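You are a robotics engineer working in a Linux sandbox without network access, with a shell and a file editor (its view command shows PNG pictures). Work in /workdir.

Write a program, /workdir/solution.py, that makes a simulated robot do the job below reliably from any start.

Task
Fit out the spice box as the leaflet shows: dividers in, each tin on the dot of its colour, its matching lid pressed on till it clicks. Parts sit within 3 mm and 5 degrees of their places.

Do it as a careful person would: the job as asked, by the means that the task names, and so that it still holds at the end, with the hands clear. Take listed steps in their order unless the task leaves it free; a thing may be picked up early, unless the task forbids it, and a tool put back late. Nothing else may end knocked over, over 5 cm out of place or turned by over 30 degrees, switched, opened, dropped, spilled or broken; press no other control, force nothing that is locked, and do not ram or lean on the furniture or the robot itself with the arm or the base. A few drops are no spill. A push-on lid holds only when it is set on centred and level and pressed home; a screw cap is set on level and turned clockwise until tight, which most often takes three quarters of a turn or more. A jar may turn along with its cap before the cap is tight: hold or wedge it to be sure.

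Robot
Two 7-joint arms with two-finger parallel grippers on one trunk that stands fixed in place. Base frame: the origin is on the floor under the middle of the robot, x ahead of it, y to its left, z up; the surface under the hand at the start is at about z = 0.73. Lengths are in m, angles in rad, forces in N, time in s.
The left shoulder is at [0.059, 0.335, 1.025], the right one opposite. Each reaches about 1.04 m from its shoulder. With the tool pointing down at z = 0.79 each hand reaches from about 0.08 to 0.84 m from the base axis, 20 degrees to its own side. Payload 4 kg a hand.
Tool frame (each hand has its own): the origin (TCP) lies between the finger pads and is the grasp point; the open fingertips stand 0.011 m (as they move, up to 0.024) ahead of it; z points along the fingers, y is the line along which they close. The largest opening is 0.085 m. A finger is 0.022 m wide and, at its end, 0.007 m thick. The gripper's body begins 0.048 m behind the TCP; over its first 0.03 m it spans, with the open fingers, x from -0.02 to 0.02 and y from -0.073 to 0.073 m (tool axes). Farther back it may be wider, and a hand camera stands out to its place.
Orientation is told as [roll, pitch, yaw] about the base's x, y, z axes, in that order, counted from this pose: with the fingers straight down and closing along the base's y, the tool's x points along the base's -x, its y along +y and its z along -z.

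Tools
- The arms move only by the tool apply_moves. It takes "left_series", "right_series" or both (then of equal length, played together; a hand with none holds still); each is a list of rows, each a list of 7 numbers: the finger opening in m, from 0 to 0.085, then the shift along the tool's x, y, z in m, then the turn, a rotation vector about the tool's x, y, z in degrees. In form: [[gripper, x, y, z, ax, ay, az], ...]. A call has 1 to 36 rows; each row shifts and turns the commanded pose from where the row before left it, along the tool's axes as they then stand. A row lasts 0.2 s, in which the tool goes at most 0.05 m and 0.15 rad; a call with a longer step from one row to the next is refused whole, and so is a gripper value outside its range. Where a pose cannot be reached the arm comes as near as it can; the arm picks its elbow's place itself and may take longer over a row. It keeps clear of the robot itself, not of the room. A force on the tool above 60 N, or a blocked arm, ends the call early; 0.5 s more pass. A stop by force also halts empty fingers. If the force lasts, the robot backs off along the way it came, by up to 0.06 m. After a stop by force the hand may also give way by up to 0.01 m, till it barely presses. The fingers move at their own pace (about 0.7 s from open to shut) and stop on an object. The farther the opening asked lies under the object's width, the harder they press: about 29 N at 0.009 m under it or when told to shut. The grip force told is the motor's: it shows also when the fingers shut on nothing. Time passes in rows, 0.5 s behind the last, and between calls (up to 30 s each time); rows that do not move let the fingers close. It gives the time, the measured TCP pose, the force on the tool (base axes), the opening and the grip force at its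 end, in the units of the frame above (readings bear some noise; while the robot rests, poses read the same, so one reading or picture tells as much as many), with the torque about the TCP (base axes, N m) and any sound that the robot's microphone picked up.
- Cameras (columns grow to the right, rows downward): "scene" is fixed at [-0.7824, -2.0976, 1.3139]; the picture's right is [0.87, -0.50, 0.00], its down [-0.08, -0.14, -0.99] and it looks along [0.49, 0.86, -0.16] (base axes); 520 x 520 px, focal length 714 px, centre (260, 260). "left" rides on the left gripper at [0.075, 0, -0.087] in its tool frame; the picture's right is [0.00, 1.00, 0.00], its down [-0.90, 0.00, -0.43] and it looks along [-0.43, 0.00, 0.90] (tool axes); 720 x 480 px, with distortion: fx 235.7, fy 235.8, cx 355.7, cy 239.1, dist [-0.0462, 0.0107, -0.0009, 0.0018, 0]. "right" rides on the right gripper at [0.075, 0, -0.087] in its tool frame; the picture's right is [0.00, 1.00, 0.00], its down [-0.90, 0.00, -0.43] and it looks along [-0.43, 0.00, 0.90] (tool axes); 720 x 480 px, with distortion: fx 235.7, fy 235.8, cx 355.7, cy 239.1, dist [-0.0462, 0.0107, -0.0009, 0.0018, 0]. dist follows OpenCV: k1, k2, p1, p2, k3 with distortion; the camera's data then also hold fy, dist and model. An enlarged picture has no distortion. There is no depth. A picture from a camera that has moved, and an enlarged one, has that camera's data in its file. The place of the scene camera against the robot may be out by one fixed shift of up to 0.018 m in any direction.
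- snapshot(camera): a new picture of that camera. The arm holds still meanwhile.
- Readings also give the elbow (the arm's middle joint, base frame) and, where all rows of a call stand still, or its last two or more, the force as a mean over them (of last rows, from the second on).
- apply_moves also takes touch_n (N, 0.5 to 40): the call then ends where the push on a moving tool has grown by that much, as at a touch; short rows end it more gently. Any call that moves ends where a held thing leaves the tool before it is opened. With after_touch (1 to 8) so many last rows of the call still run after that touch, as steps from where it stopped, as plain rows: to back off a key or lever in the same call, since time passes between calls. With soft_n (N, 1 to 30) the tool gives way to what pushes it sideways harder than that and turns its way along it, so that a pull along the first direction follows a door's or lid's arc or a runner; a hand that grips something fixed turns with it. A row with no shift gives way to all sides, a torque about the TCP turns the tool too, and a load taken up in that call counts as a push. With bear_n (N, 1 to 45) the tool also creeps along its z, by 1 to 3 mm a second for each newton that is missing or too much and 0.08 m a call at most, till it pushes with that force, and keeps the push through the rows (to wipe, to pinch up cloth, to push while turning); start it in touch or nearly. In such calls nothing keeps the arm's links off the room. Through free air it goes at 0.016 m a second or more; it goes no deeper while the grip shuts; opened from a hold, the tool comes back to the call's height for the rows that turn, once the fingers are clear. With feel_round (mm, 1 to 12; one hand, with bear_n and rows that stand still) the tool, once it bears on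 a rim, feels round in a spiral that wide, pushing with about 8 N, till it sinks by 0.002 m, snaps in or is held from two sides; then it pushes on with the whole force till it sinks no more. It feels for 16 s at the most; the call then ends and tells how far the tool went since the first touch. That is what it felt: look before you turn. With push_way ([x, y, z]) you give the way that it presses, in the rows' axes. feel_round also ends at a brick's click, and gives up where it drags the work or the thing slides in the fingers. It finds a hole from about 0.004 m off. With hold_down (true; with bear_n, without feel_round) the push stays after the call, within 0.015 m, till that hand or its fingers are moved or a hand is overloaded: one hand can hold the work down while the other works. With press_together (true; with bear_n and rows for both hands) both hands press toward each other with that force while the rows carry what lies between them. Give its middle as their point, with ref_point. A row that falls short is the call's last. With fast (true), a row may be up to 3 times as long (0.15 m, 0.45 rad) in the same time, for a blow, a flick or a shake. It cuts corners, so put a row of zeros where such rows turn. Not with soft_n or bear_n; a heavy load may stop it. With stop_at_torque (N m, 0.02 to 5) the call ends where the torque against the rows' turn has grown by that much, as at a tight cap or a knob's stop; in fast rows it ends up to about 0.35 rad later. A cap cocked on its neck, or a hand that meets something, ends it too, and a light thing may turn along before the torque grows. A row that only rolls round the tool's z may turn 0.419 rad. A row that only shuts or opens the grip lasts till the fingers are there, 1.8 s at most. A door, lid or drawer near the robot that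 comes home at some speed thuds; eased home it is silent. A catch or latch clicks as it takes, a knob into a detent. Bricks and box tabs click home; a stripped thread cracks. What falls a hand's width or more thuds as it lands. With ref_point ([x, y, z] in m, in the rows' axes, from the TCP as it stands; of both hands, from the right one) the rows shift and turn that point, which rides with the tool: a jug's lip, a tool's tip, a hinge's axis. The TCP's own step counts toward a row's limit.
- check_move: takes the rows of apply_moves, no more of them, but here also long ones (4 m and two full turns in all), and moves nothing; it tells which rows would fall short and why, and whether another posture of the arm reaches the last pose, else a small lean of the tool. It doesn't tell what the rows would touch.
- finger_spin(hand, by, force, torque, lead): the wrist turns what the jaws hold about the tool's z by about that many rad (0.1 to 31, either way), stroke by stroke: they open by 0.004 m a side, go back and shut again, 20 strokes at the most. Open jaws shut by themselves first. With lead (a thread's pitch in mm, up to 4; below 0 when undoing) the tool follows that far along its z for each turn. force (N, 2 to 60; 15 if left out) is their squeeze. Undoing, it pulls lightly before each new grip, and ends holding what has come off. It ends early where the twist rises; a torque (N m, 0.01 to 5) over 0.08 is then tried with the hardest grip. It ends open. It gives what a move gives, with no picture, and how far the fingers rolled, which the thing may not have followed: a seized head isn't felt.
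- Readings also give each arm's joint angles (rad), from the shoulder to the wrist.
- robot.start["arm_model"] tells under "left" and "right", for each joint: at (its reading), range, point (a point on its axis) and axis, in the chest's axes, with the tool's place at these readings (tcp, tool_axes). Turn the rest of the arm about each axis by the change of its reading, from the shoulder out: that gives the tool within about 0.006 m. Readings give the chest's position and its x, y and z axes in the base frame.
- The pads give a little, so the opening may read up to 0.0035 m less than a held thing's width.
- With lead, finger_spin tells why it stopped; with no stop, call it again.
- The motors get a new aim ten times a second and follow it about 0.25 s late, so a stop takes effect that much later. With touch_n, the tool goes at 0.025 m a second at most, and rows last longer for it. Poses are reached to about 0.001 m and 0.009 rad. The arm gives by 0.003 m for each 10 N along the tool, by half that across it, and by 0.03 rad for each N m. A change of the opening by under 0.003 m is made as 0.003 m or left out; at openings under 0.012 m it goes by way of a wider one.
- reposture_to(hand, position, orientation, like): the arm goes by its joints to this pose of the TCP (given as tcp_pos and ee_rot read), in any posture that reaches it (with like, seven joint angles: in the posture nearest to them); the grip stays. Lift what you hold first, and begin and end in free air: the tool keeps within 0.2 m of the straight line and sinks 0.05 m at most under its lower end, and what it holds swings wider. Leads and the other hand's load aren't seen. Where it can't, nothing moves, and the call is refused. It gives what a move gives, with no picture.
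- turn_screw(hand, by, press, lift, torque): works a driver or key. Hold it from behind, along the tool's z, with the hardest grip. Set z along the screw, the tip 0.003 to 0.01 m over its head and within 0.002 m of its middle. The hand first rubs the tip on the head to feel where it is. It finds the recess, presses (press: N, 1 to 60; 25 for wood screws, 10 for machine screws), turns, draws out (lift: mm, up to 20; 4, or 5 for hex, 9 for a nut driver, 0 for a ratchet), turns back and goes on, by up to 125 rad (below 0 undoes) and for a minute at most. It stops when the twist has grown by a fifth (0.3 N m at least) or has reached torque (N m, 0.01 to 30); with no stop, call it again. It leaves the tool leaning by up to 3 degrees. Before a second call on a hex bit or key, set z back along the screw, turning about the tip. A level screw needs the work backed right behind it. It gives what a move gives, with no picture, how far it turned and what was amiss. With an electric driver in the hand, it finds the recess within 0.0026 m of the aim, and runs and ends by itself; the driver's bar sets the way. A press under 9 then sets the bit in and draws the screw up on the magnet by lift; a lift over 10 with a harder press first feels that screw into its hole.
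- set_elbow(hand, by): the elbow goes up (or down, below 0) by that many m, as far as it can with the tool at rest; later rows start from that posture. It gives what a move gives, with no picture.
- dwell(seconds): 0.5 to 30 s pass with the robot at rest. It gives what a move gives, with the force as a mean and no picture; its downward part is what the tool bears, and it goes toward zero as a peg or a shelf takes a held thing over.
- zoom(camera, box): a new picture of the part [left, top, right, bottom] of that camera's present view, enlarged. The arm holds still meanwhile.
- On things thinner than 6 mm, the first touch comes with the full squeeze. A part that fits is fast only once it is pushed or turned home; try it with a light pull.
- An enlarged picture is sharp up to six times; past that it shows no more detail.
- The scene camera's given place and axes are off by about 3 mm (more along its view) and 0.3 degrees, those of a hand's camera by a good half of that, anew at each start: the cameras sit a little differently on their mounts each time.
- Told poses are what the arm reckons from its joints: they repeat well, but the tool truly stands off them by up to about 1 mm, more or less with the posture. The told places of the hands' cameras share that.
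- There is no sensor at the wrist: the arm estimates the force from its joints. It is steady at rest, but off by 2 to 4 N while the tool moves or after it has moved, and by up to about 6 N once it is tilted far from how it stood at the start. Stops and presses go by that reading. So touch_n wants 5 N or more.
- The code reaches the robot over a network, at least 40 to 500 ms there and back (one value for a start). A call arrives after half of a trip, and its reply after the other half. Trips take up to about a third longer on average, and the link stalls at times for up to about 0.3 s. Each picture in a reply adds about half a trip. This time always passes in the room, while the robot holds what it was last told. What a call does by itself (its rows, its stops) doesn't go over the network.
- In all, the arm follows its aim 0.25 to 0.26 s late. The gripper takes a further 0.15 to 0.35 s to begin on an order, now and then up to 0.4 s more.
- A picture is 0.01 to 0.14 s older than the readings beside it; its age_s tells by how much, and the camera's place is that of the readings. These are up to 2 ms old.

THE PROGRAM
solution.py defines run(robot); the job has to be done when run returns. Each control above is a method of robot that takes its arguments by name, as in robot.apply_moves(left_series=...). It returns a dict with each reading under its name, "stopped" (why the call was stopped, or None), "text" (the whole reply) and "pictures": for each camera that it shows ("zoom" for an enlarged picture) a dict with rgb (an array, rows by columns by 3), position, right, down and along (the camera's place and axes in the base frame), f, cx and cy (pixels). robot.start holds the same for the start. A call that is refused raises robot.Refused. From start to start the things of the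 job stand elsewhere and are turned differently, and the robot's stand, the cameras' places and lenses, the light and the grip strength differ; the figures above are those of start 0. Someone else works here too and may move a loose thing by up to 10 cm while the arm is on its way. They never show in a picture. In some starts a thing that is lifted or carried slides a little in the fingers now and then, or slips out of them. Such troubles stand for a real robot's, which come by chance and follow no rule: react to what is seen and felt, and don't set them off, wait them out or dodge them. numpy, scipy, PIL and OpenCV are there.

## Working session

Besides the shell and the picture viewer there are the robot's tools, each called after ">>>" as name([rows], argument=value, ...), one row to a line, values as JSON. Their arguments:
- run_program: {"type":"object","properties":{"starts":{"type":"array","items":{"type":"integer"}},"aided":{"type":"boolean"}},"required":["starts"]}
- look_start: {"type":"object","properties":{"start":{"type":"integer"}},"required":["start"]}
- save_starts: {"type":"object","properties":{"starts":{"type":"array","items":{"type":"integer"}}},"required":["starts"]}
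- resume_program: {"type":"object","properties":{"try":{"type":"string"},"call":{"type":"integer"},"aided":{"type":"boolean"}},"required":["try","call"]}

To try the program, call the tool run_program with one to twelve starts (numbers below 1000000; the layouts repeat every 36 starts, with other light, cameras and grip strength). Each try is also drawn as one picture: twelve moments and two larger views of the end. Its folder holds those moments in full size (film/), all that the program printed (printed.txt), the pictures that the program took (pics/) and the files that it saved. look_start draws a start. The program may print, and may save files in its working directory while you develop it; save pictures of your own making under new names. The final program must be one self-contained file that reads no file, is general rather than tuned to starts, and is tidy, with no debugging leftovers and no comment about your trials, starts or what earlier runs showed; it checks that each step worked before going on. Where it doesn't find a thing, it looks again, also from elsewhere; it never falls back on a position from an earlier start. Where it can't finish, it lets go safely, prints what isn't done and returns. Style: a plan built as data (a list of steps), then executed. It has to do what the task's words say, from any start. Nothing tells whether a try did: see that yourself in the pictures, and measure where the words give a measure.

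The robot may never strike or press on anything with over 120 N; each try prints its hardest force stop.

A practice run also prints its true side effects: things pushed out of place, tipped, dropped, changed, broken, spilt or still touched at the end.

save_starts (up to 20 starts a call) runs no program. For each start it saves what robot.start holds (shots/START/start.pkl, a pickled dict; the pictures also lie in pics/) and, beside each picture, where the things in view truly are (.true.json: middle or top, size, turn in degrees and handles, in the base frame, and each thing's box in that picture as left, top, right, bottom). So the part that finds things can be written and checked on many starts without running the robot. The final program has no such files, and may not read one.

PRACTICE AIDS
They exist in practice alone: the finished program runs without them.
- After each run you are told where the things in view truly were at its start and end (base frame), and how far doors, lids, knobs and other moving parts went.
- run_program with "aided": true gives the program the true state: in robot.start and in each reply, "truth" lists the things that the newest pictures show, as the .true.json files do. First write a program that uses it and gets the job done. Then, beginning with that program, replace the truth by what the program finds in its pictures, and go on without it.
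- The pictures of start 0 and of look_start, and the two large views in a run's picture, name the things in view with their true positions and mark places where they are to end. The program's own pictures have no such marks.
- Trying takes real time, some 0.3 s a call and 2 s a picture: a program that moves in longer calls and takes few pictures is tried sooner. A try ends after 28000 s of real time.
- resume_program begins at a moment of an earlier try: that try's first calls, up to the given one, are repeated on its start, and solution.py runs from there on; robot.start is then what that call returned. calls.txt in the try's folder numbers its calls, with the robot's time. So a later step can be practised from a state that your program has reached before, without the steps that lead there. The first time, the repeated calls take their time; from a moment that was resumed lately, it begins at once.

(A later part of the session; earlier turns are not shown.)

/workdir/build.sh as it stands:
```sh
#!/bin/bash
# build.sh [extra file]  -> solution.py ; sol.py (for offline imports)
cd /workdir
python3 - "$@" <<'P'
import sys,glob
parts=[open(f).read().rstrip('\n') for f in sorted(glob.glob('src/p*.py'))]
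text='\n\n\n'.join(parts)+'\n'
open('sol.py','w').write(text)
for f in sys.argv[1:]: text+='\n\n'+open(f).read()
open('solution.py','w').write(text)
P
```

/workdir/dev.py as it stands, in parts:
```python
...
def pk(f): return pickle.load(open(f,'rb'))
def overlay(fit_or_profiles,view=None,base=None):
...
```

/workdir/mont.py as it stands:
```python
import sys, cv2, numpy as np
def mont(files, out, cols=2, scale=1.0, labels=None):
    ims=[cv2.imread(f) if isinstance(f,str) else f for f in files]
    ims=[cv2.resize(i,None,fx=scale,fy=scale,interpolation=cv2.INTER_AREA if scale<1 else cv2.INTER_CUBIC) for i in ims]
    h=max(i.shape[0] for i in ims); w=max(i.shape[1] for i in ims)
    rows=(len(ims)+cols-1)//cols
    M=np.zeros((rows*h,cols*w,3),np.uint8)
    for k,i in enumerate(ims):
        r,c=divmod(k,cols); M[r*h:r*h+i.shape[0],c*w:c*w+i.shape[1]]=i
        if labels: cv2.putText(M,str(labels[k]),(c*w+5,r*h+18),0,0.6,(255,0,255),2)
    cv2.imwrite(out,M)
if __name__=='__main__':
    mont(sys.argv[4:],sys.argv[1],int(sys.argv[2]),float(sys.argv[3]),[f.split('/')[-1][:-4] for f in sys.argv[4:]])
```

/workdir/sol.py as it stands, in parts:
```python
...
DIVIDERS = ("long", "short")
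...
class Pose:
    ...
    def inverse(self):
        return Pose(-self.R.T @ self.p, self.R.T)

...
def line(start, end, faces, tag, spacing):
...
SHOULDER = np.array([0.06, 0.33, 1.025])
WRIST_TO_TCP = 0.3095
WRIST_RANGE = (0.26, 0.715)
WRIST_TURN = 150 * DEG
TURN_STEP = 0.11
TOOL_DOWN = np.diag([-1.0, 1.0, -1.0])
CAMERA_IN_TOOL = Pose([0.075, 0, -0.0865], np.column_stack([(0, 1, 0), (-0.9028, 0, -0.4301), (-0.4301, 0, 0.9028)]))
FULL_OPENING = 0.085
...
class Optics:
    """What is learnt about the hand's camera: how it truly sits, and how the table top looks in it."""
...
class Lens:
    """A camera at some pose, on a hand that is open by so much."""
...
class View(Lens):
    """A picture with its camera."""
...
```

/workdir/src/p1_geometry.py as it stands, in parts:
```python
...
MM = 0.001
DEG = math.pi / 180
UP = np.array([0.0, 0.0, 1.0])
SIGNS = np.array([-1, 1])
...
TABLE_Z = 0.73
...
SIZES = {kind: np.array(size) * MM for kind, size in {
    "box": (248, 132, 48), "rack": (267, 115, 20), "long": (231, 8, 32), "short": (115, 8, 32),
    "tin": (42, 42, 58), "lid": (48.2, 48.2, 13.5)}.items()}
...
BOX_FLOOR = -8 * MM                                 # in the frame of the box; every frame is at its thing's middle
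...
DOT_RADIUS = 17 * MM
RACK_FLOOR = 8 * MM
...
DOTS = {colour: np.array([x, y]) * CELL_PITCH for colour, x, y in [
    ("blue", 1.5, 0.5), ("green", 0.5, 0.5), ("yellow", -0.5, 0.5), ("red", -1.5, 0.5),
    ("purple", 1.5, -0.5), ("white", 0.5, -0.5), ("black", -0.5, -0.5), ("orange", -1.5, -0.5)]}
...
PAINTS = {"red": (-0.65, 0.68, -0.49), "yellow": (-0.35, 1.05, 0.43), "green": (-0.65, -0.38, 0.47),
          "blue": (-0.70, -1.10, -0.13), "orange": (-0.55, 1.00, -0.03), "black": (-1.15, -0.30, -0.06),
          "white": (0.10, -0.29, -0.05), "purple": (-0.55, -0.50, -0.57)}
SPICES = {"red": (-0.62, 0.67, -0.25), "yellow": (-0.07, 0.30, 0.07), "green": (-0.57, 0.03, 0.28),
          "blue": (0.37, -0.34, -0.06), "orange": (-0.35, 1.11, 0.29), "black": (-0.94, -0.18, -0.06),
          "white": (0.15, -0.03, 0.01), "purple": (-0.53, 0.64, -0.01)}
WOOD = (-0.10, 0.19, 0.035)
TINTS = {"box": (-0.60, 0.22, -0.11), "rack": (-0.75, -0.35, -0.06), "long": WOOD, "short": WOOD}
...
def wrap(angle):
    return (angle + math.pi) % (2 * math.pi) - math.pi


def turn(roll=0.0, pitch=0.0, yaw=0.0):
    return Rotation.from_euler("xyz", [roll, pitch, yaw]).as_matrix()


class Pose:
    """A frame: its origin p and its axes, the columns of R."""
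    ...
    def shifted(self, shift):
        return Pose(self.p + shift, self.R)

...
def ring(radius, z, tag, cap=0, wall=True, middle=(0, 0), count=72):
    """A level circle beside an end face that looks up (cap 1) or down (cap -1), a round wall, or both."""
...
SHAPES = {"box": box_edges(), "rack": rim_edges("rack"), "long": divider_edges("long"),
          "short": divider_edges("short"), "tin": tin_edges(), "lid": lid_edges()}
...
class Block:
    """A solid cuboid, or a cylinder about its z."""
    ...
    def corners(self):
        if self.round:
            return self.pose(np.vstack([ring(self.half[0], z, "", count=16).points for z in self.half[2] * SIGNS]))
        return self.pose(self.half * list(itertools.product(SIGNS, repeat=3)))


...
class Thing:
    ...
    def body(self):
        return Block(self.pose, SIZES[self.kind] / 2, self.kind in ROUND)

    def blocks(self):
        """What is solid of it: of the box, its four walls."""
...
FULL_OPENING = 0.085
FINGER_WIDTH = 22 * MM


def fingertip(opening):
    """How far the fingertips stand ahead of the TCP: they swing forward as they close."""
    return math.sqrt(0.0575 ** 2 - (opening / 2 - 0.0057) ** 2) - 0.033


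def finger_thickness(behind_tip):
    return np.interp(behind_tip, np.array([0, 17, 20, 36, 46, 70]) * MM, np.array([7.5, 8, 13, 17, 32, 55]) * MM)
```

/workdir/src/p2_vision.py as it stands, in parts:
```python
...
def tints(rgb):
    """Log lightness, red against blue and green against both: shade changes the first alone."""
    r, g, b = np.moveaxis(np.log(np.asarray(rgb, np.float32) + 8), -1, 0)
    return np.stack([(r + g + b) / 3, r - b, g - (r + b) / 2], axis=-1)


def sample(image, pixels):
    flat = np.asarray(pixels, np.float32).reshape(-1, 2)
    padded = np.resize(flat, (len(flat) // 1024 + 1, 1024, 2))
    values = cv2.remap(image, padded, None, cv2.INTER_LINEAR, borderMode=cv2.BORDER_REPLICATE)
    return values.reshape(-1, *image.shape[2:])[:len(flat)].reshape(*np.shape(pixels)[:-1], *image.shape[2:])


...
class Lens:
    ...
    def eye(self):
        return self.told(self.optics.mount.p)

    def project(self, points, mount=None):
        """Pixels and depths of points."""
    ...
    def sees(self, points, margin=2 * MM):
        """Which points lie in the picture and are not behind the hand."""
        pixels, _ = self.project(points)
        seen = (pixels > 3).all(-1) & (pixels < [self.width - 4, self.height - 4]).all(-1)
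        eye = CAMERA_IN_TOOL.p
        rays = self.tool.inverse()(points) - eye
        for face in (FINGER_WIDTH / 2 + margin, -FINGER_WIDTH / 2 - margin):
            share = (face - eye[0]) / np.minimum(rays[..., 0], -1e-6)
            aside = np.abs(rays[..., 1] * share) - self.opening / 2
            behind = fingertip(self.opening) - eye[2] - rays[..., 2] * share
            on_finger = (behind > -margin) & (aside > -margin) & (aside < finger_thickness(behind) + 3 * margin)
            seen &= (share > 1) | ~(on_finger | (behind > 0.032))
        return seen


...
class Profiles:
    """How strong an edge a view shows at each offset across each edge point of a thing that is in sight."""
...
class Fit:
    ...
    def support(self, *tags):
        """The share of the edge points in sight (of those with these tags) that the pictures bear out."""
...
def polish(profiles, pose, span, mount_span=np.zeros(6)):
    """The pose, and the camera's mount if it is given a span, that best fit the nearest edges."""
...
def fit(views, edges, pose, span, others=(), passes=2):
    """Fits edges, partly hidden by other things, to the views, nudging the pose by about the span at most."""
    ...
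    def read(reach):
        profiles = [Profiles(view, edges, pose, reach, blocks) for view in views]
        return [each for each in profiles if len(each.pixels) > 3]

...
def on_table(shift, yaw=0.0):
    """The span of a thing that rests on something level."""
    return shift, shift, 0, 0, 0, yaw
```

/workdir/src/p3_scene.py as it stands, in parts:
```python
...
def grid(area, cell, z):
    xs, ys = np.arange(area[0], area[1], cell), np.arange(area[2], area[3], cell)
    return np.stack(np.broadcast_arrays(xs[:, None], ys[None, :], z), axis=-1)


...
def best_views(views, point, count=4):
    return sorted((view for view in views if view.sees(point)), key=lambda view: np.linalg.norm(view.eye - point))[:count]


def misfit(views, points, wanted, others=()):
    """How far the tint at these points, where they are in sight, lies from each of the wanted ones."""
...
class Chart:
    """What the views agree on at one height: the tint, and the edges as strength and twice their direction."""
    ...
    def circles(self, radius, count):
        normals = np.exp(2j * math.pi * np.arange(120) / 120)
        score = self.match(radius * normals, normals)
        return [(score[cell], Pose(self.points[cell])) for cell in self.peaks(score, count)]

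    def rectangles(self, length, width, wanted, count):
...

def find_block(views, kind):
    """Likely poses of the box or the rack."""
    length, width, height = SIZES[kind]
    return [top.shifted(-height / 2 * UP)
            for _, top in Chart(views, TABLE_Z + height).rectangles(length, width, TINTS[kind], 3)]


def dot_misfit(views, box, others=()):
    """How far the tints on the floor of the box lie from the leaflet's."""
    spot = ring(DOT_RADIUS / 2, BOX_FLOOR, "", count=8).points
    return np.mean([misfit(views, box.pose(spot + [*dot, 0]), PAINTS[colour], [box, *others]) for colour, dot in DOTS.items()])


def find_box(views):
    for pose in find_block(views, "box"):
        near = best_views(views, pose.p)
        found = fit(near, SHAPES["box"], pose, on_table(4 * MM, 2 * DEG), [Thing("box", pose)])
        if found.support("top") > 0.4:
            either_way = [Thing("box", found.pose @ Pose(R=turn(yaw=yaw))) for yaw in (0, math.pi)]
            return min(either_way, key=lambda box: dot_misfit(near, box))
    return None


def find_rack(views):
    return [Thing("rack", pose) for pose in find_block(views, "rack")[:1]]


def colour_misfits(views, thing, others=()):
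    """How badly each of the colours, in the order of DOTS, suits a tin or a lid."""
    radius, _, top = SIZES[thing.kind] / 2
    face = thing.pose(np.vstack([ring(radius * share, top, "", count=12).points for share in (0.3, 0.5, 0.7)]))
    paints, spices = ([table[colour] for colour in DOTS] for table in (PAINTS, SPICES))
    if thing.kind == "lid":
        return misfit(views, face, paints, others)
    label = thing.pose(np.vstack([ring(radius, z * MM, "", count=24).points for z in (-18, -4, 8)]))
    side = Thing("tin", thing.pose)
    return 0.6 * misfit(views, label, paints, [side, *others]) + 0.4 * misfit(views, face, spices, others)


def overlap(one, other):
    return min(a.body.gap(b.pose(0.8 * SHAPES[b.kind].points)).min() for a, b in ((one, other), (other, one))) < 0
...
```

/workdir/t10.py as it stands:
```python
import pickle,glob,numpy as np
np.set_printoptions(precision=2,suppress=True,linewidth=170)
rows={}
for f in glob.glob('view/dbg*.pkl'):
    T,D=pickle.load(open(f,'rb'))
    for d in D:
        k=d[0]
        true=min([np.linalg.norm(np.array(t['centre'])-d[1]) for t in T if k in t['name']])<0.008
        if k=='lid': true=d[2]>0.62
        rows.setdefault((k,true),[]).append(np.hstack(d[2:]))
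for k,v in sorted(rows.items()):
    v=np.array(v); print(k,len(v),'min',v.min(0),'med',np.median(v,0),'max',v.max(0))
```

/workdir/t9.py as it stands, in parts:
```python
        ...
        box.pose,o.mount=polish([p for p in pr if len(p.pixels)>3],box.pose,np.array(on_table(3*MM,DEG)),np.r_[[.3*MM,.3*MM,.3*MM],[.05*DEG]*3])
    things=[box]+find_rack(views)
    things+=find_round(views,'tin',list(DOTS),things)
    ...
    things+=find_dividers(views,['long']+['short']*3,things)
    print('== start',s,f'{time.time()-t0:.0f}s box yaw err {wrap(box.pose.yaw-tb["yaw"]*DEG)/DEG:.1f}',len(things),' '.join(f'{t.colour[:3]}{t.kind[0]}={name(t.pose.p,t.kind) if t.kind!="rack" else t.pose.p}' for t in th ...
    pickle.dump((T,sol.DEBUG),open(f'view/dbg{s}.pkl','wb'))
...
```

```bash
cd /workdir; python3 - <<'EOF'
p='/workdir/src/p3_scene.py'
s=open(p).read()
a=s.index('def find_block(')
s=s[:a]+'''def find_block(views, kind):
    """Likely poses of the box or the rack."""
    length, width, height = SIZES[kind]
    return [top.shifted(-height / 2 * UP)
            for _, top in Chart(views, TABLE_Z + height).rectangles(length, width, TINTS[kind], 3)]


def dot_misfit(views, box):
    """How far the tints on the floor of the box lie from the leaflet's."""
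    spot = ring(DOT_RADIUS / 2, BOX_FLOOR, "", count=8).points
    return np.mean([misfit(views, box.pose(spot + [*dot, 0]), PAINTS[colour], [box]) for colour, dot in DOTS.items()])


def find_box(views, before=None):
    """The box, either way round as its dots tell, or else as it was before."""
    for pose in find_block(views, "box"):
        near = best_views(views, pose.p)
        found = fit(near, SHAPES["box"], pose, on_table(4 * MM, 2 * DEG), [Thing("box", pose)])
        if found.support("top") > 0.4:
            either_way = [Thing("box", found.pose @ Pose(R=turn(yaw=yaw))) for yaw in (0, math.pi)]
            if before:
                return min(either_way, key=lambda box: abs(wrap(box.pose.yaw - before.pose.yaw)))
            return min(either_way, key=lambda box: dot_misfit(near, box))
    return None


def calibrate(views, box):
    """Learns from views of the box, taken with the hand turned several ways, how the camera truly sits."""
    box.pose = fit(views, SHAPES["box"], box.pose, on_table(5 * MM, 2 * DEG), [box]).pose
    for reach in (3 * MM, 1.5 * MM, 0.7 * MM):
        profiles = [Profiles(view, SHAPES["box"], box.pose, reach, box.blocks()) for view in views]
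        box.pose, views[0].optics.mount = polish(
            profiles, box.pose, np.array(on_table(3 * MM, DEG)), np.repeat([0.5 * MM, 0.02 * DEG], 3))


def colour_misfits(views, thing, others=()):
    """How badly each colour suits a tin or a lid."""
    radius, _, top = SIZES[thing.kind] / 2
    face = thing.pose(np.vstack([ring(radius * share, top, "", count=12).points for share in (0.3, 0.5, 0.7)]))
    paints, spices = ([table[colour] for colour in DOTS] for table in (PAINTS, SPICES))
    if thing.kind == "lid":
        return dict(zip(DOTS, misfit(views, face, paints, others)))
    label = thing.pose(np.vstack([ring(radius, z * MM, "", count=24).points for z in (-18, -4, 8)]))
    return dict(zip(DOTS, 0.6 * misfit(views, label, paints, [thing, *others]) + 0.4 * misfit(views, face, spices, others)))


def overlaps(thing, others):
    return any(one.body.gap(two.pose(0.8 * SHAPES[two.kind].points)).min() < 0
               for other in others if other.kind != "rack" for one, two in ((thing, other), (other, thing)))


def find_round(views, kind, colours, others):
    """The tins or lids of these colours that stand on the table."""
    radius, _, top = SIZES[kind] / 2
    found, costs = [], []
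    for score, pose in Chart(views, TABLE_Z + 2 * top - MM).circles(radius, len(colours) + 8):
        pose = pose.shifted((MM - top) * UP)
        if score < LEAST_SCORE[kind] or overlaps(Thing(kind, pose), others + found):
            continue
        near = best_views(views, pose.p)
        fitted = fit(near, SHAPES[kind], pose, on_table(4 * MM), others)
        found.append(Thing(kind, fitted.pose))
        misfits = colour_misfits(near, found[-1], others)
        costs.append([2 * misfits[colour] + 2 - score - fitted.support() for colour in colours])
        DEBUG.append((kind, fitted.pose.p, score, fitted.support("top"), fitted.support(), min(misfits.values()), min(costs[-1])))
    costs = np.minimum(np.reshape(costs, (len(found), len(colours))), 1.6)
    return [Thing(kind, found[row].pose, colours[column])
            for row, column in zip(*linear_sum_assignment(costs)) if costs[row, column] < 1.6]


def in_rack(point, others):
    return any(thing.kind == "rack" and thing.body.gap([*point[:2], thing.pose.p[2]]) < -8 * MM for thing in others)


def find_dividers(views, kind, count, others):
    """Dividers that stand on the table or in the rack, or else lie flat."""
    length, thickness, height = SIZES[kind]
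    rated, found = [], []
    for foot, tall, rolls in ((RACK_FLOOR, height, [0]), (0, height, [0]), (0, thickness, SIGNS * math.pi / 2)):
        if len(found) == count and found[-1][0] > SURE_MERIT:
            break
        for score, top in Chart(views, TABLE_Z + foot + tall).rectangles(length, height + thickness - tall, WOOD, 3 + 2 * count):
            pose = top.shifted(-tall / 2 * UP)
            if score < LEAST_SCORE[kind] or in_rack(pose.p, others) != bool(foot) or overlaps(Thing(kind, pose), others):
                continue
            for roll in rolls:
                fitted = fit(best_views(views, pose.p), SHAPES[kind], pose @ Pose(R=turn(roll)),
                             (6 * MM, 9 * MM, 0, 0, 0, 6 * MM / length), others)
                merit = np.mean([score] + [fitted.support(tag) for tag in ("top", "end", "end", "notch")])
                rated.append((merit, Thing(kind, fitted.pose)))
                DEBUG.append((kind, fitted.pose.p, score, roll, [fitted.support(t) for t in ("top", "foot", "end", "notch")], merit))
        found = []
        for merit, thing in sorted(rated, key=lambda pair: -pair[0]):
            if merit > LEAST_MERIT and len(found) < count and not overlaps(thing, [other for _, other in found]):
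                found.append((merit, thing))
    return [thing for _, thing in found]


class Clutter:
    """The room taken by what is neither bare table nor a known thing, as the views bound it."""
    CELL = 8 * MM
    AREA = (0.15, 1.10, -0.40, 1.00)

    def __init__(self, views, things):
        points = np.stack([grid(self.AREA, self.CELL, TABLE_Z + (level + 0.5) * self.CELL) for level in range(24)], axis=2)
        seen, free = np.zeros((2, *points.shape[:3]))
        for view in views:
            tint = tints(view.smooth) - view.optics.table
            known = ((np.abs(tint[..., 1]) < 0.2) & (np.abs(tint[..., 2]) < 0.06)).astype(np.uint8)
            for thing in things:
                pixels, _ = view.project(Block(thing.pose, thing.body.half + 4 * MM, thing.body.round).corners())
                cv2.fillConvexPoly(known, cv2.convexHull(np.clip(pixels, -2000, 2000).astype(np.int32)), 1)
            known = cv2.morphologyEx(known, cv2.MORPH_CLOSE, np.ones((5, 5)))
            near = np.linalg.norm((points - view.eye)[..., :2], axis=-1) < 2 * (view.eye[2] - points[..., 2])
            near[near] = view.sees(points[near])
            seen[near] += 1
            free[near] += sample(known, view.project(points[near])[0])
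        taken = np.logical_and.accumulate((seen > 0) & (free <= 0.3 * seen), axis=2)
        self.unseen = seen[..., 0] == 0
        self.room = (ndimage.distance_transform_edt(~taken) - 0.5) * self.CELL

    def gap(self, points):
        cells = (points - [*self.AREA[::2], TABLE_Z + self.CELL / 2]) / self.CELL
        above = np.maximum(cells[..., 2] - self.room.shape[2], 0) * self.CELL
        return ndimage.map_coordinates(self.room, np.moveaxis(cells, -1, 0), order=1, mode="nearest") + above


LEAST_SCORE = {"lid": 0.56, "tin": 0.4, "long": 0.3, "short": 0.3}
LEAST_MERIT, SURE_MERIT = 0.45, 0.6
DEBUG = []
'''
open(p,'w').write(s)
s=open('/workdir/t9.py').read()
a=s.index("    things=[box]"); b=s.index("    print('== start")
s=s[:a]+'''    things=[box,Thing('rack',find_block(views,'rack')[0])]
    things+=find_round(views,'lid',list(DOTS),things)
    things+=find_round(views,'tin',list(DOTS),things)
    things+=find_dividers(views,'long',1,things)
    things+=find_dividers(views,'short',3,things)
    t1=time.time(); cl=Clutter(views,things); tc=time.time()-t1
    H=(cl.room<0).sum(2); im=cv2.applyColorMap((H*10).astype(np.uint8),cv2.COLORMAP_JET); im[H==0]=255; im[cl.unseen]=128
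    im=cv2.resize(im,None,fx=3,fy=3,interpolation=0)
    for t in things:
        c=(t.body.corners()[:,:2]-cl.AREA[::2])/cl.CELL*3+1; cv2.polylines(im,[cv2.convexHull(c[:,::-1].astype(np.int32))],True,(0,0,0))
    cv2.imwrite(f'view/cl{s}.png',im[::-1,::-1]); pickle.dump((things,cl),open(f'view/scene{s}.pkl','wb'))
'''+s[b:].replace("s box yaw","s+{tc:.0f} box yaw")
open('/workdir/t9.py','w').write(s)
EOF
./build.sh; export OMP_NUM_THREADS=1 OPENBLAS_NUM_THREADS=1; (python3 t9.py 0 1 2 3 7 11 > view/o1.txt &  python3 t9.py 13 16 18 22 25 35 > view/o2.txt; wait); cat view/o1.txt view/o2.txt | sed -E 's/[a-z]{3}l=\([^)]*\) ?/L /g; s/([a-z]{3})[tl]=\1[a-z]*:[0-4] //g';python3 t10.py; python3 mont.py view/a.png 3 0.85 view/cl{0,7,11,16,18,25}.png
```

```text
== start 0 15s+1 box yaw err -0.4 22 b=spice:1 r=[0.71 0.31 0.74] L L L L L l=long:0 s=short:1 s=short:0 s=short:1
== start 1 17s+1 box yaw err 0.3 22 b=spice:3 r=[0.72 0.3  0.74] L L L L L l=long:3 s=short:3 s=short:3 s=short:3
== start 2 15s+0 box yaw err -0.0 22 b=spice:2 r=[0.71 0.35 0.74] L L L L L l=long:1 s=short:1 s=short:1 s=short:1
== start 3 15s+1 box yaw err -0.2 22 b=spice:3 r=[0.72 0.3  0.74] L L L L L l=long:2 s=short:2 s=short:3 s=short:2
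== start 7 17s+1 box yaw err -0.2 22 b=spice:2 r=[0.82 0.3  0.74] L L L L L l=long:2 s=short:2 s=short:1 s=short:1
== start 11 20s+1 box yaw err -0.1 22 b=spice:2 r=[0.72 0.3  0.74] L L L L L l=long:3 s=short:3 s=short:3 s=short:3
== start 13 19s+1 box yaw err 0.0 22 b=spice:1 r=[0.72 0.35 0.74] L L L L L l=long:1 s=short:1 s=short:0 s=short:1
== start 16 14s+1 box yaw err -0.2 22 b=spice:1 r=[0.76 0.31 0.74] L L L L L l=long:0 s=short:0 s=short:1 s=short:1
== start 18 25s+0 box yaw err 0.5 22 b=spice:2 r=[0.77 0.4  0.74] L L L L L l=long:2 s=short:2 s=short:2 s=short:2
== start 22 14s+1 box yaw err -0.1 22 b=spice:1 r=[0.77 0.31 0.74] L L L L L l=long:1 s=short:1 s=short:1 s=short:2
== start 25 17s+1 box yaw err -0.2 22 b=spice:2 r=[0.77 0.35 0.74] L L L L L l=long:2 s=short:2 s=short:2 s=short:2
== start 35 15s+1 box yaw err -0.2 22 b=spice:3 r=[0.72 0.3  0.74] L L L L L l=long:3 s=short:3 s=short:3 s=short:3
('lid', np.False_) 1 min [0.57 0.52 0.49 0.21 1.35] med [0.57 0.52 0.49 0.21 1.35] max [0.57 0.52 0.49 0.21 1.35]
('lid', np.True_) 96 min [0.65 0.75 0.81 0.04 0.29] med [0.77 0.97 0.94 0.11 0.53] max [0.85 1.   1.   0.31 0.91]
('long', np.False_) 27 min [ 0.31 -1.57  0.    0.    0.03  0.08  0.21] med [0.36 0.   0.68 0.   0.19 0.19 0.34] max [0.54 1.57 0.99 0.46 0.41 0.58 0.43]
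('long', np.True_) 13 min [ 0.42 -1.57  0.72  0.    0.67  0.08  0.65] med [0.57 0.   0.95 0.   0.78 0.71 0.74] max [0.65 1.57 0.97 0.94 0.96 0.88 0.86]
('short', np.False_) 28 min [0.31 0.   0.   0.   0.   0.   0.07] med [0.35 0.   0.74 0.   0.17 0.13 0.33] max [0.41 0.   0.98 0.39 0.97 0.55 0.62]
('short', np.True_) 37 min [ 0.39 -1.57  0.66  0.    0.49  0.11  0.57] med [0.55 0.   0.96 0.57 0.81 0.4  0.72] max [0.69 1.57 0.99 0.98 0.96 0.62 0.77]
('tin', np.False_) 13 min [0.41 0.27 0.23 0.23 1.77] med [0.45 0.34 0.28 0.29 1.88] max [0.49 0.56 0.48 0.53 2.15]
('tin', np.True_) 96 min [0.45 0.4  0.46 0.02 0.62] med [0.66 0.69 0.67 0.11 0.88] max [0.76 0.86 0.84 0.18 1.26]
```

View /workdir/view/a.png

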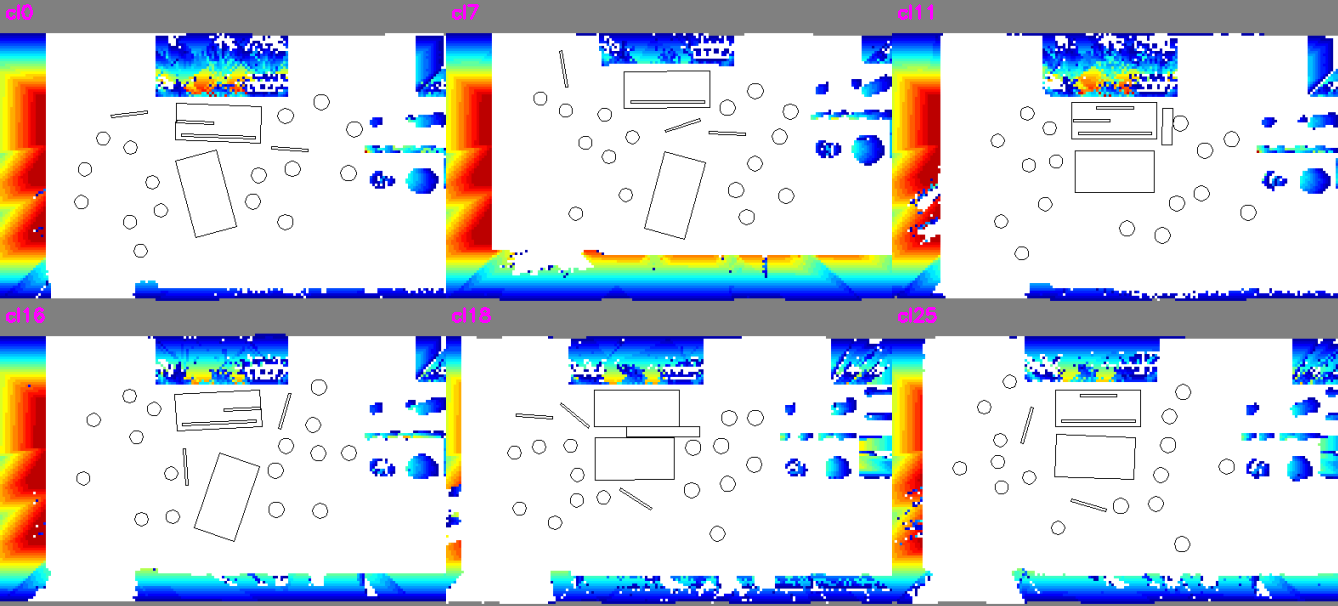

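```bash
cd /workdir; cat > src/p4_arm.py <<'EOF'
# ---------------------------------------------------------------- the arms

class Setback(Exception):
    """A move or a check did not go as it should."""


def tool_axes(spin, lean=(0.0, 0.0)):
    """The tool pointing down, turned about the vertical, then with its fingers leaning out along x and y."""
    return Rotation.from_rotvec([lean[1], -lean[0], 0]).as_matrix() @ turn(yaw=spin) @ TOOL_DOWN


def spin_and_lean(axes):
    upright = axes @ TOOL_DOWN
    aside = math.hypot(axes[0, 2], axes[1, 2])
    spin = math.atan2(upright[1, 0] - upright[0, 1], upright[0, 0] + upright[1, 1])
    return spin, axes[:2, 2] / max(aside, 1e-9) * math.atan2(aside, -axes[2, 2])


class Hand:
    """One arm with its gripper and camera.  goal is the pose it was last told, pose the one it reads."""

    def __init__(self, robot, side):
        self.robot, self.side = robot, side
        self.mirror = 1 if side == "left" else -1
        self.shoulder = SHOULDER * [1, self.mirror, 1]
        self.camera = robot.start["pictures"][side]
        self.optics, self.offset, self.sounds = Optics(), np.zeros(3), ""
        self.take_in(robot.start)
        self.goal, self.grip = self.pose, FULL_OPENING

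    def take_in(self, reply):
        position, angles, self.opening, force, joints = (
            reply[f"{self.side}_{name}"] for name in ("tcp_pos", "ee_rot", "gripper_width", "wrist_force", "joint angles"))
        self.pose = Pose(position + self.offset, turn(*angles) @ TOOL_DOWN)
        self.force, self.wrist_angle = np.array(force), self.mirror * joints[6]
        self.sounds += " ".join(line for line in reply["text"].splitlines() if line.startswith("heard"))

    def bearing(self, point):
        return math.atan2(*(point - self.shoulder)[1::-1])

    def outward(self, point):
        return turn(yaw=self.bearing(point))[:, 0]

    def stance(self, pose, wrist_angle=0.0):
        """Position, spin and lean, with the spin counted so that the wrist is nearest to the given angle."""
        spin, lean = spin_and_lean(pose.R)
        middle = self.bearing(pose([0, 0, -WRIST_TO_TCP])) - math.pi - wrist_angle
        return np.r_[pose.p, middle + wrap(spin - middle), lean]

    def wrist_turn(self, pose):
        return abs(wrap(self.bearing(pose([0, 0, -WRIST_TO_TCP])) - math.pi - spin_and_lean(pose.R)[0]))

    def reaches(self, *poses):
        return all(WRIST_RANGE[0] < np.linalg.norm(pose([0, 0, -WRIST_TO_TCP]) - self.shoulder) < WRIST_RANGE[1]
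                   and self.wrist_turn(pose) < WRIST_TURN for pose in poses)

    def leaning_out(self, point, spin, least=0.0):
        """The tool at this point, leaning out from the shoulder as much as its reach needs."""
        for lean in np.arange(least, 60 * DEG, 2 * DEG):
            pose = Pose(point, tool_axes(spin, lean * self.outward(point)[:2]))
            if np.linalg.norm(pose([0, 0, -WRIST_TO_TCP]) - self.shoulder) < WRIST_RANGE[1] - 0.01:
                break
        return pose

    def rows(self, targets, step, turn_step=TURN_STEP):
        """Rows that lead from the goal through the targets."""
        rows, at, start = [], self.goal, self.stance(self.goal, self.wrist_angle)
        for end in map(self.stance, targets):
            change = end - start
            count = math.ceil(max(np.linalg.norm(change[:3]) / step, np.linalg.norm(change[3:]) / turn_step, 1))
            for stance in np.linspace(start, end, count + 1)[1:]:
                pose = Pose(stance[:3], tool_axes(stance[3], stance[4:]))
                row, at = at.inverse() @ pose, pose
                rows.append([self.grip, *row.p.tolist(), *Rotation.from_matrix(row.R).as_rotvec(degrees=True).tolist()])
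            start = end
        return rows

    def can_follow(self, *targets):
        reply = self.robot.check_move(**{f"{self.side}_series": self.rows(targets, 0.2, 0.5)})
        return "fall short" not in reply["text"]

    def play(self, *targets, step=0.045, rest=0, **guards):
        """Goes through the targets and rests for some rows; tells why it ended early, if it did."""
        rows = self.rows(targets, step) + [[self.grip, 0, 0, 0, 0, 0, 0]] * rest
        for first in range(0, len(rows), 36):
            reply = self.robot.apply_moves(**{f"{self.side}_series": rows[first:first + 36]}, **guards)
            self.take_in(reply)
            why = reply["stopped"] or ("a pose was out of reach" if "out of reach" in reply["text"] else None)
            if why:
                self.goal = self.pose
                return why
        self.goal = targets[-1] if targets else self.goal
        return None

    def move(self, *targets, **how):
        why = self.play(*targets, **how)
        if why:
            raise Setback(why)

    def lower(self, depth, step, touch=6):
        """Goes straight down, but no farther than to a touch; tells whether there was one."""
        return bool(self.play(self.goal.shifted(-depth * UP), step=step, touch_n=touch))

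    def settle(self, target, points, tolerance):
        """Works off the joints' friction until these points of the tool stand over their places."""
        for _ in range(5):
            if np.linalg.norm((target(points) - self.pose(points))[:, :2], axis=1).max() < tolerance:
                return
            twist = Rotation.from_matrix(target.R @ self.pose.R.T).as_rotvec()
            middle = points.mean(0)
            axes = Rotation.from_rotvec(0.6 * twist).as_matrix() @ self.goal.R
            place = self.goal(middle) + 0.7 * (target(middle) - self.pose(middle))
            self.move(Pose(place - axes @ middle, axes), rest=2)

    def set_grip(self, opening):
        self.grip = float(np.clip(opening, 0, FULL_OPENING))
        self.move(rest=3)

    def look(self, points=None):
        """A picture of the whole view, or an enlarged one of the part of it that holds these points."""
        if points is None:
            picture = self.robot.snapshot(camera=self.side)["pictures"][self.side]
        else:
            full = np.array(self.camera["rgb"].shape[1::-1])
            lens = Lens(self.camera, self.pose @ CAMERA_IN_TOOL, self.opening, self.optics)
            pixels = np.clip(lens.project(points)[0], 0, full)
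            middle = (pixels.max(0) + pixels.min(0)) / 2
            half = np.clip(np.max((pixels.max(0) - middle + 20) / full), 0.1, 0.5) * full
            middle = np.clip(middle, half, full - half)
            box = np.rint([*(middle - half), *(middle + half)]).astype(int).tolist()
            picture = self.robot.zoom(camera=self.side, box=box)["pictures"]["zoom"]
        view = View(picture, self.opening, self.optics)
        self.offset = self.offset + view.tool.p - self.pose.p
        self.pose = view.tool
        return view
EOF
cat > t12.py <<'EOF'
from sol import *
from dev import *
import glob
np.set_printoptions(precision=2,suppress=True,linewidth=170)
# in-hand fits on run 009
exp={'02':('long',[-0.05,0,22.35]),'06':('short',[21.93,0,22.31]),'10':('short',[21.65,0,22.67]),'18':('tin',[0.26,0,31.84]),'22':('tin',[-.57,0,31.67]),'26':('tin',[-.2,0,31.33]),'30':('lid',[-.27,0,17.74]),'35':('lid',[.02,0,17.92])}
import time
for n,(kind,h) in exp.items():
    for k in (0,1,2):
        f=glob.glob(f'runs/009_start1/{int(n)+k:02d}_*.pkl')[0]; d=pk(f); o=Optics(Pose(*d['mount'])); v=View(d,d['opening'],o)
        held=Pose(np.array(h)*MM,TOOL_DOWN)
        t0=time.time()
        r=fit([v],SHAPES[kind],v.tool@held,(6*MM,1*MM,10*MM,1*DEG,10*DEG,1*DEG if kind in DIVIDERS else 0),passes=3)
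        e=held.inverse()@v.tool.inverse()@r.pose
        print(f.split('/')[-1].ljust(22),e.p*1000,Rotation.from_matrix(e.R).as_rotvec(degrees=True),f'{r.support():.2f} n={sum(len(p.pixels) for p in r.profiles)} {time.time()-t0:.2f}s')
        if k==1: cv2.imwrite(f'view/h{n}.png',overlay(r)[0])
EOF
./build.sh; python3 t12.py; python3 mont.py view/a.png 2 0.8 view/h{02,06,22,30}.png
```

```text
02_long_shut.pkl       [-0.06  0.   -0.04] [-0.22  1.16  0.01] 0.87 n=61 0.02s
03_long_held.pkl       [ 0.25  0.02 -0.52] [-0.09  1.35  0.02] 0.87 n=62 0.02s
04_long_hover.pkl      [0.4  0.24 0.24] [ 0.3  -0.15  0.09] 1.00 n=58 0.02s
06_short_shut.pkl      [ 0.27 -0.37  1.84] [-1.97 -1.02  0.01] 0.75 n=52 0.02s
07_short_held.pkl      [-0.08  0.23  0.43] [0.12 0.38 0.07] 0.65 n=52 0.02s
08_short_hover.pkl     [ 1.28 -0.23  4.95] [-0.96 -6.68 -0.19] 0.75 n=52 0.02s
10_short_shut.pkl      [-0.15  0.44  0.81] [0.94 1.19 0.14] 0.65 n=52 0.02s
11_short_held.pkl      [-1.17  0.37 -1.6 ] [0.55 4.43 0.14] 0.65 n=52 0.02s
12_short_hover.pkl     [-1.79  0.94 -2.59] [ 2.76  6.02 -0.02] 0.75 n=52 0.02s
18_tin_shut.pkl        [ 7.21 -0.04  6.21] [-0.59 -0.14  0.  ] 0.86 n=85 0.03s
19_tin_held.pkl        [7.28 0.35 6.47] [ 0.32 -0.54  0.  ] 0.87 n=85 0.03s
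20_tin_hover.pkl       [12.44  0.34 -3.72] [ 0.24  0.48 -0.01] 0.93 n=94 0.02s
22_tin_shut.pkl        [0.45 0.35 0.27] [ 0.41 -0.46 -0.  ] 0.94 n=112 0.03s
23_tin_held.pkl        [0.43 0.35 0.27] [ 0.36 -0.41 -0.  ] 0.94 n=112 0.03s
24_tin_hover.pkl       [ 1.95  0.43 -3.51] [0.86 0.74 0.01] 0.91 n=113 0.02s
26_tin_shut.pkl        [0.49 0.16 0.68] [-0.4  -0.16  0.  ] 0.91 n=110 0.03s
27_tin_held.pkl        [0.56 0.16 0.56] [-0.41 -0.14  0.  ] 0.92 n=110 0.03s
28_tin_hover.pkl       [ 2.52  0.36 -3.95] [ 0.24  0.93 -0.  ] 0.92 n=112 0.02s
30_lid_shut.pkl        [ 0.1   0.29 -0.17] [-0.28  0.96 -0.01] 1.00 n=65 0.02s
31_lid_held.pkl        [ 0.39  0.32 -0.4 ] [-0.26 -3.28  0.02] 1.00 n=63 0.02s
32_lid_hover.pkl       [ 0.36 -0.03 -7.13] [ -1.07 -14.79   0.12] 0.76 n=56 0.02s
35_lid_shut.pkl        [ 0.39  0.32 -0.36] [-0.27  0.91 -0.01] 1.00 n=65 0.02s
36_lid_held.pkl        [ 0.66  0.31 -0.57] [-0.06 -3.29  0.01] 0.98 n=63 0.02s
37_lid_hover.pkl       [ 0.68  0.1  -1.24] [ -0.89 -34.58  -0.09] 0.88 n=43 0.02s
```

View /workdir/view/a.png

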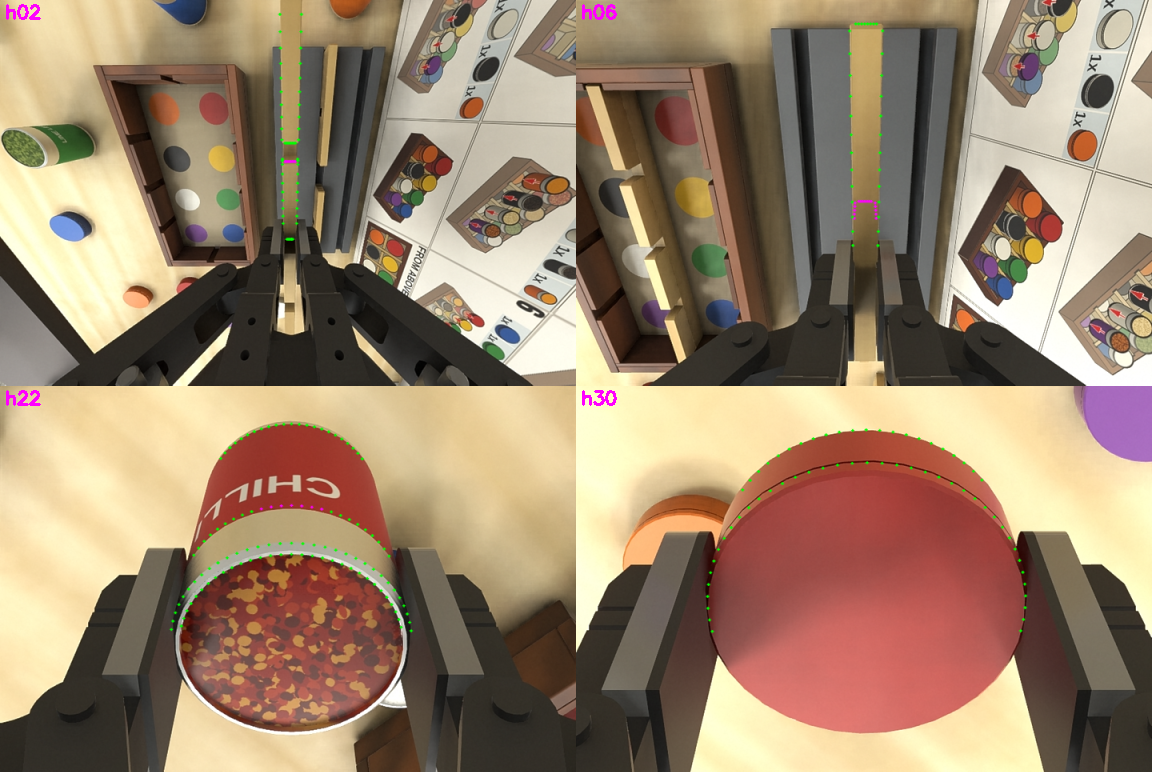

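```bash
cd /workdir; python3 - <<'EOF'
p='/workdir/src/p2_vision.py'
s=open(p).read()
old=s[s.index("            behind = fingertip(self.opening)"):s.index("        return seen\n")]
new='''            ahead = eye[2] + rays[..., 2] * share
            behind = fingertip(self.opening) - ahead
            width = np.where(behind > 0.032, np.inf, finger_thickness(behind) + 3 * margin)
            on_finger = (behind > -margin) & (aside > -margin) & (aside < width)
            seen &= (share > 1) | ~(on_finger | (ahead < margin - BODY_BEHIND_TCP))
'''
s=s.replace(old,new)
open(p,'w').write(s)
p='/workdir/src/p1_geometry.py'
s=open(p).read()
s=s.replace("FINGER_WIDTH = 22 * MM\n","FINGER_WIDTH = 22 * MM\nBODY_BEHIND_TCP = 48 * MM\n")
open(p,'w').write(s)
EOF
./build.sh; cat > t13.py <<'EOF'
from sol import *
from dev import *
import glob
from mont import mont
np.set_printoptions(precision=2,suppress=True,linewidth=170)
# profile of a held round thing along its middle: brightness against height on the near wall, and radius on the top
exp={'18':('tin',[0.26,0,31.84]),'22':('tin',[-.57,0,31.67]),'26':('tin',[-.2,0,31.33]),'30':('lid',[-.27,0,17.74]),'35':('lid',[.02,0,17.92])}
for n,(kind,h) in exp.items():
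    f=glob.glob(f'runs/009_start1/{int(n)+1:02d}_*.pkl')[0]; d=pk(f); o=Optics(Pose(*d['mount'])); v=View(d,d['opening'],o)
    P=v.tool@Pose(np.array(h)*MM+[0,-0.0003*0,0],TOOL_DOWN); r,_,t=SIZES[kind]/2
    def edges(pts,xs):
        im=sample(v.smooth,v.project(P(pts))[0]).mean(1); g=np.linalg.norm(np.gradient(im,axis=0),axis=1)
        k=[i for i in range(1,len(g)-1) if g[i]>g[i-1] and g[i]>=g[i+1] and g[i]>1.0]
        return ' '.join(f'{xs[i]*1000:.1f}({g[i]:.0f})' for i in k)
    a=np.linspace(-.25,.25,21)
    zs=np.arange(-t-.003,t+.006,.0001); print(n,kind,'near wall z-top:',edges(np.stack(np.broadcast_arrays(-r*np.cos(a)[None],r*np.sin(a)[None],zs[:,None]),-1),zs-t))
    rs=np.arange(r-.004,r+.003,.0001); print('    far top r:',edges(np.stack(np.broadcast_arrays(rs[:,None]*np.cos(a)[None],rs[:,None]*np.sin(a)[None],t),-1),rs))
    print('    near top r:',edges(np.stack(np.broadcast_arrays(-rs[:,None]*np.cos(a)[None],rs[:,None]*np.sin(a)[None],t),-1),rs))
ims=[]
for f in ['19_tin_held','27_tin_held','31_lid_held','36_lid_held','03_long_held','32_lid_hover']:
    d=pk(f'runs/009_start1/{f}.pkl'); v=View(d,d['opening'],Optics(Pose(*d['mount'])))
    im=d['rgb'][...,::-1].copy()
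    if f[:2] in('03','32'):
        g=grid((-.4,.4,-.6,.6),.008,0.25).reshape(-1,3); P=v.tool(g); u=v.project(P)[0][v.sees(P)]
        for x in u: cv2.circle(im,tuple(np.rint(x).astype(int)),1,(0,255,0),-1)
    ims.append(im)
mont(ims,'view/a.png',2,0.9)
EOF
python3 t13.py
```

```text
18 tin near wall z-top: -34.1(8) -32.4(11) -7.2(14) -6.4(8) -5.4(5) -4.7(5) -4.0(4) -3.2(11) 3.6(18)
    far top r: 22.5(2)
    near top r: 18.8(29) 22.8(18) 23.2(6) 23.6(7)
22 tin near wall z-top: -56.0(4) -54.1(8) -26.0(7) -24.2(2) -22.9(5) -21.7(4) -20.9(2) -20.6(2) -18.9(7) -12.1(15) -0.6(4) 2.1(8) 3.1(31) 4.1(2)
    far top r: 17.6(8) 18.6(2) 19.7(44) 20.5(12)
    near top r: 17.3(4) 18.4(4) 19.1(48) 19.8(13) 21.4(6)
26 tin near wall z-top: -55.7(7) -53.8(5) -11.3(8) 0.3(3) 2.9(13) 3.9(22)
    far top r: 18.2(12) 19.0(5) 20.1(34) 21.0(11)
    near top r: 17.1(2) 18.6(34) 19.2(20) 20.9(5)
30 lid near wall z-top: -13.2(23) -3.1(10) -2.4(10) -0.2(1) 1.7(2)
    far top r: 24.2(23)
    near top r: 23.2(4) 24.2(3) 25.3(18) 25.7(19)
35 lid near wall z-top: -12.8(19) -2.8(11) -2.1(11) 2.0(5)
    far top r: 24.2(10)
    near top r: 23.1(9) 25.1(21) 25.5(22)
```

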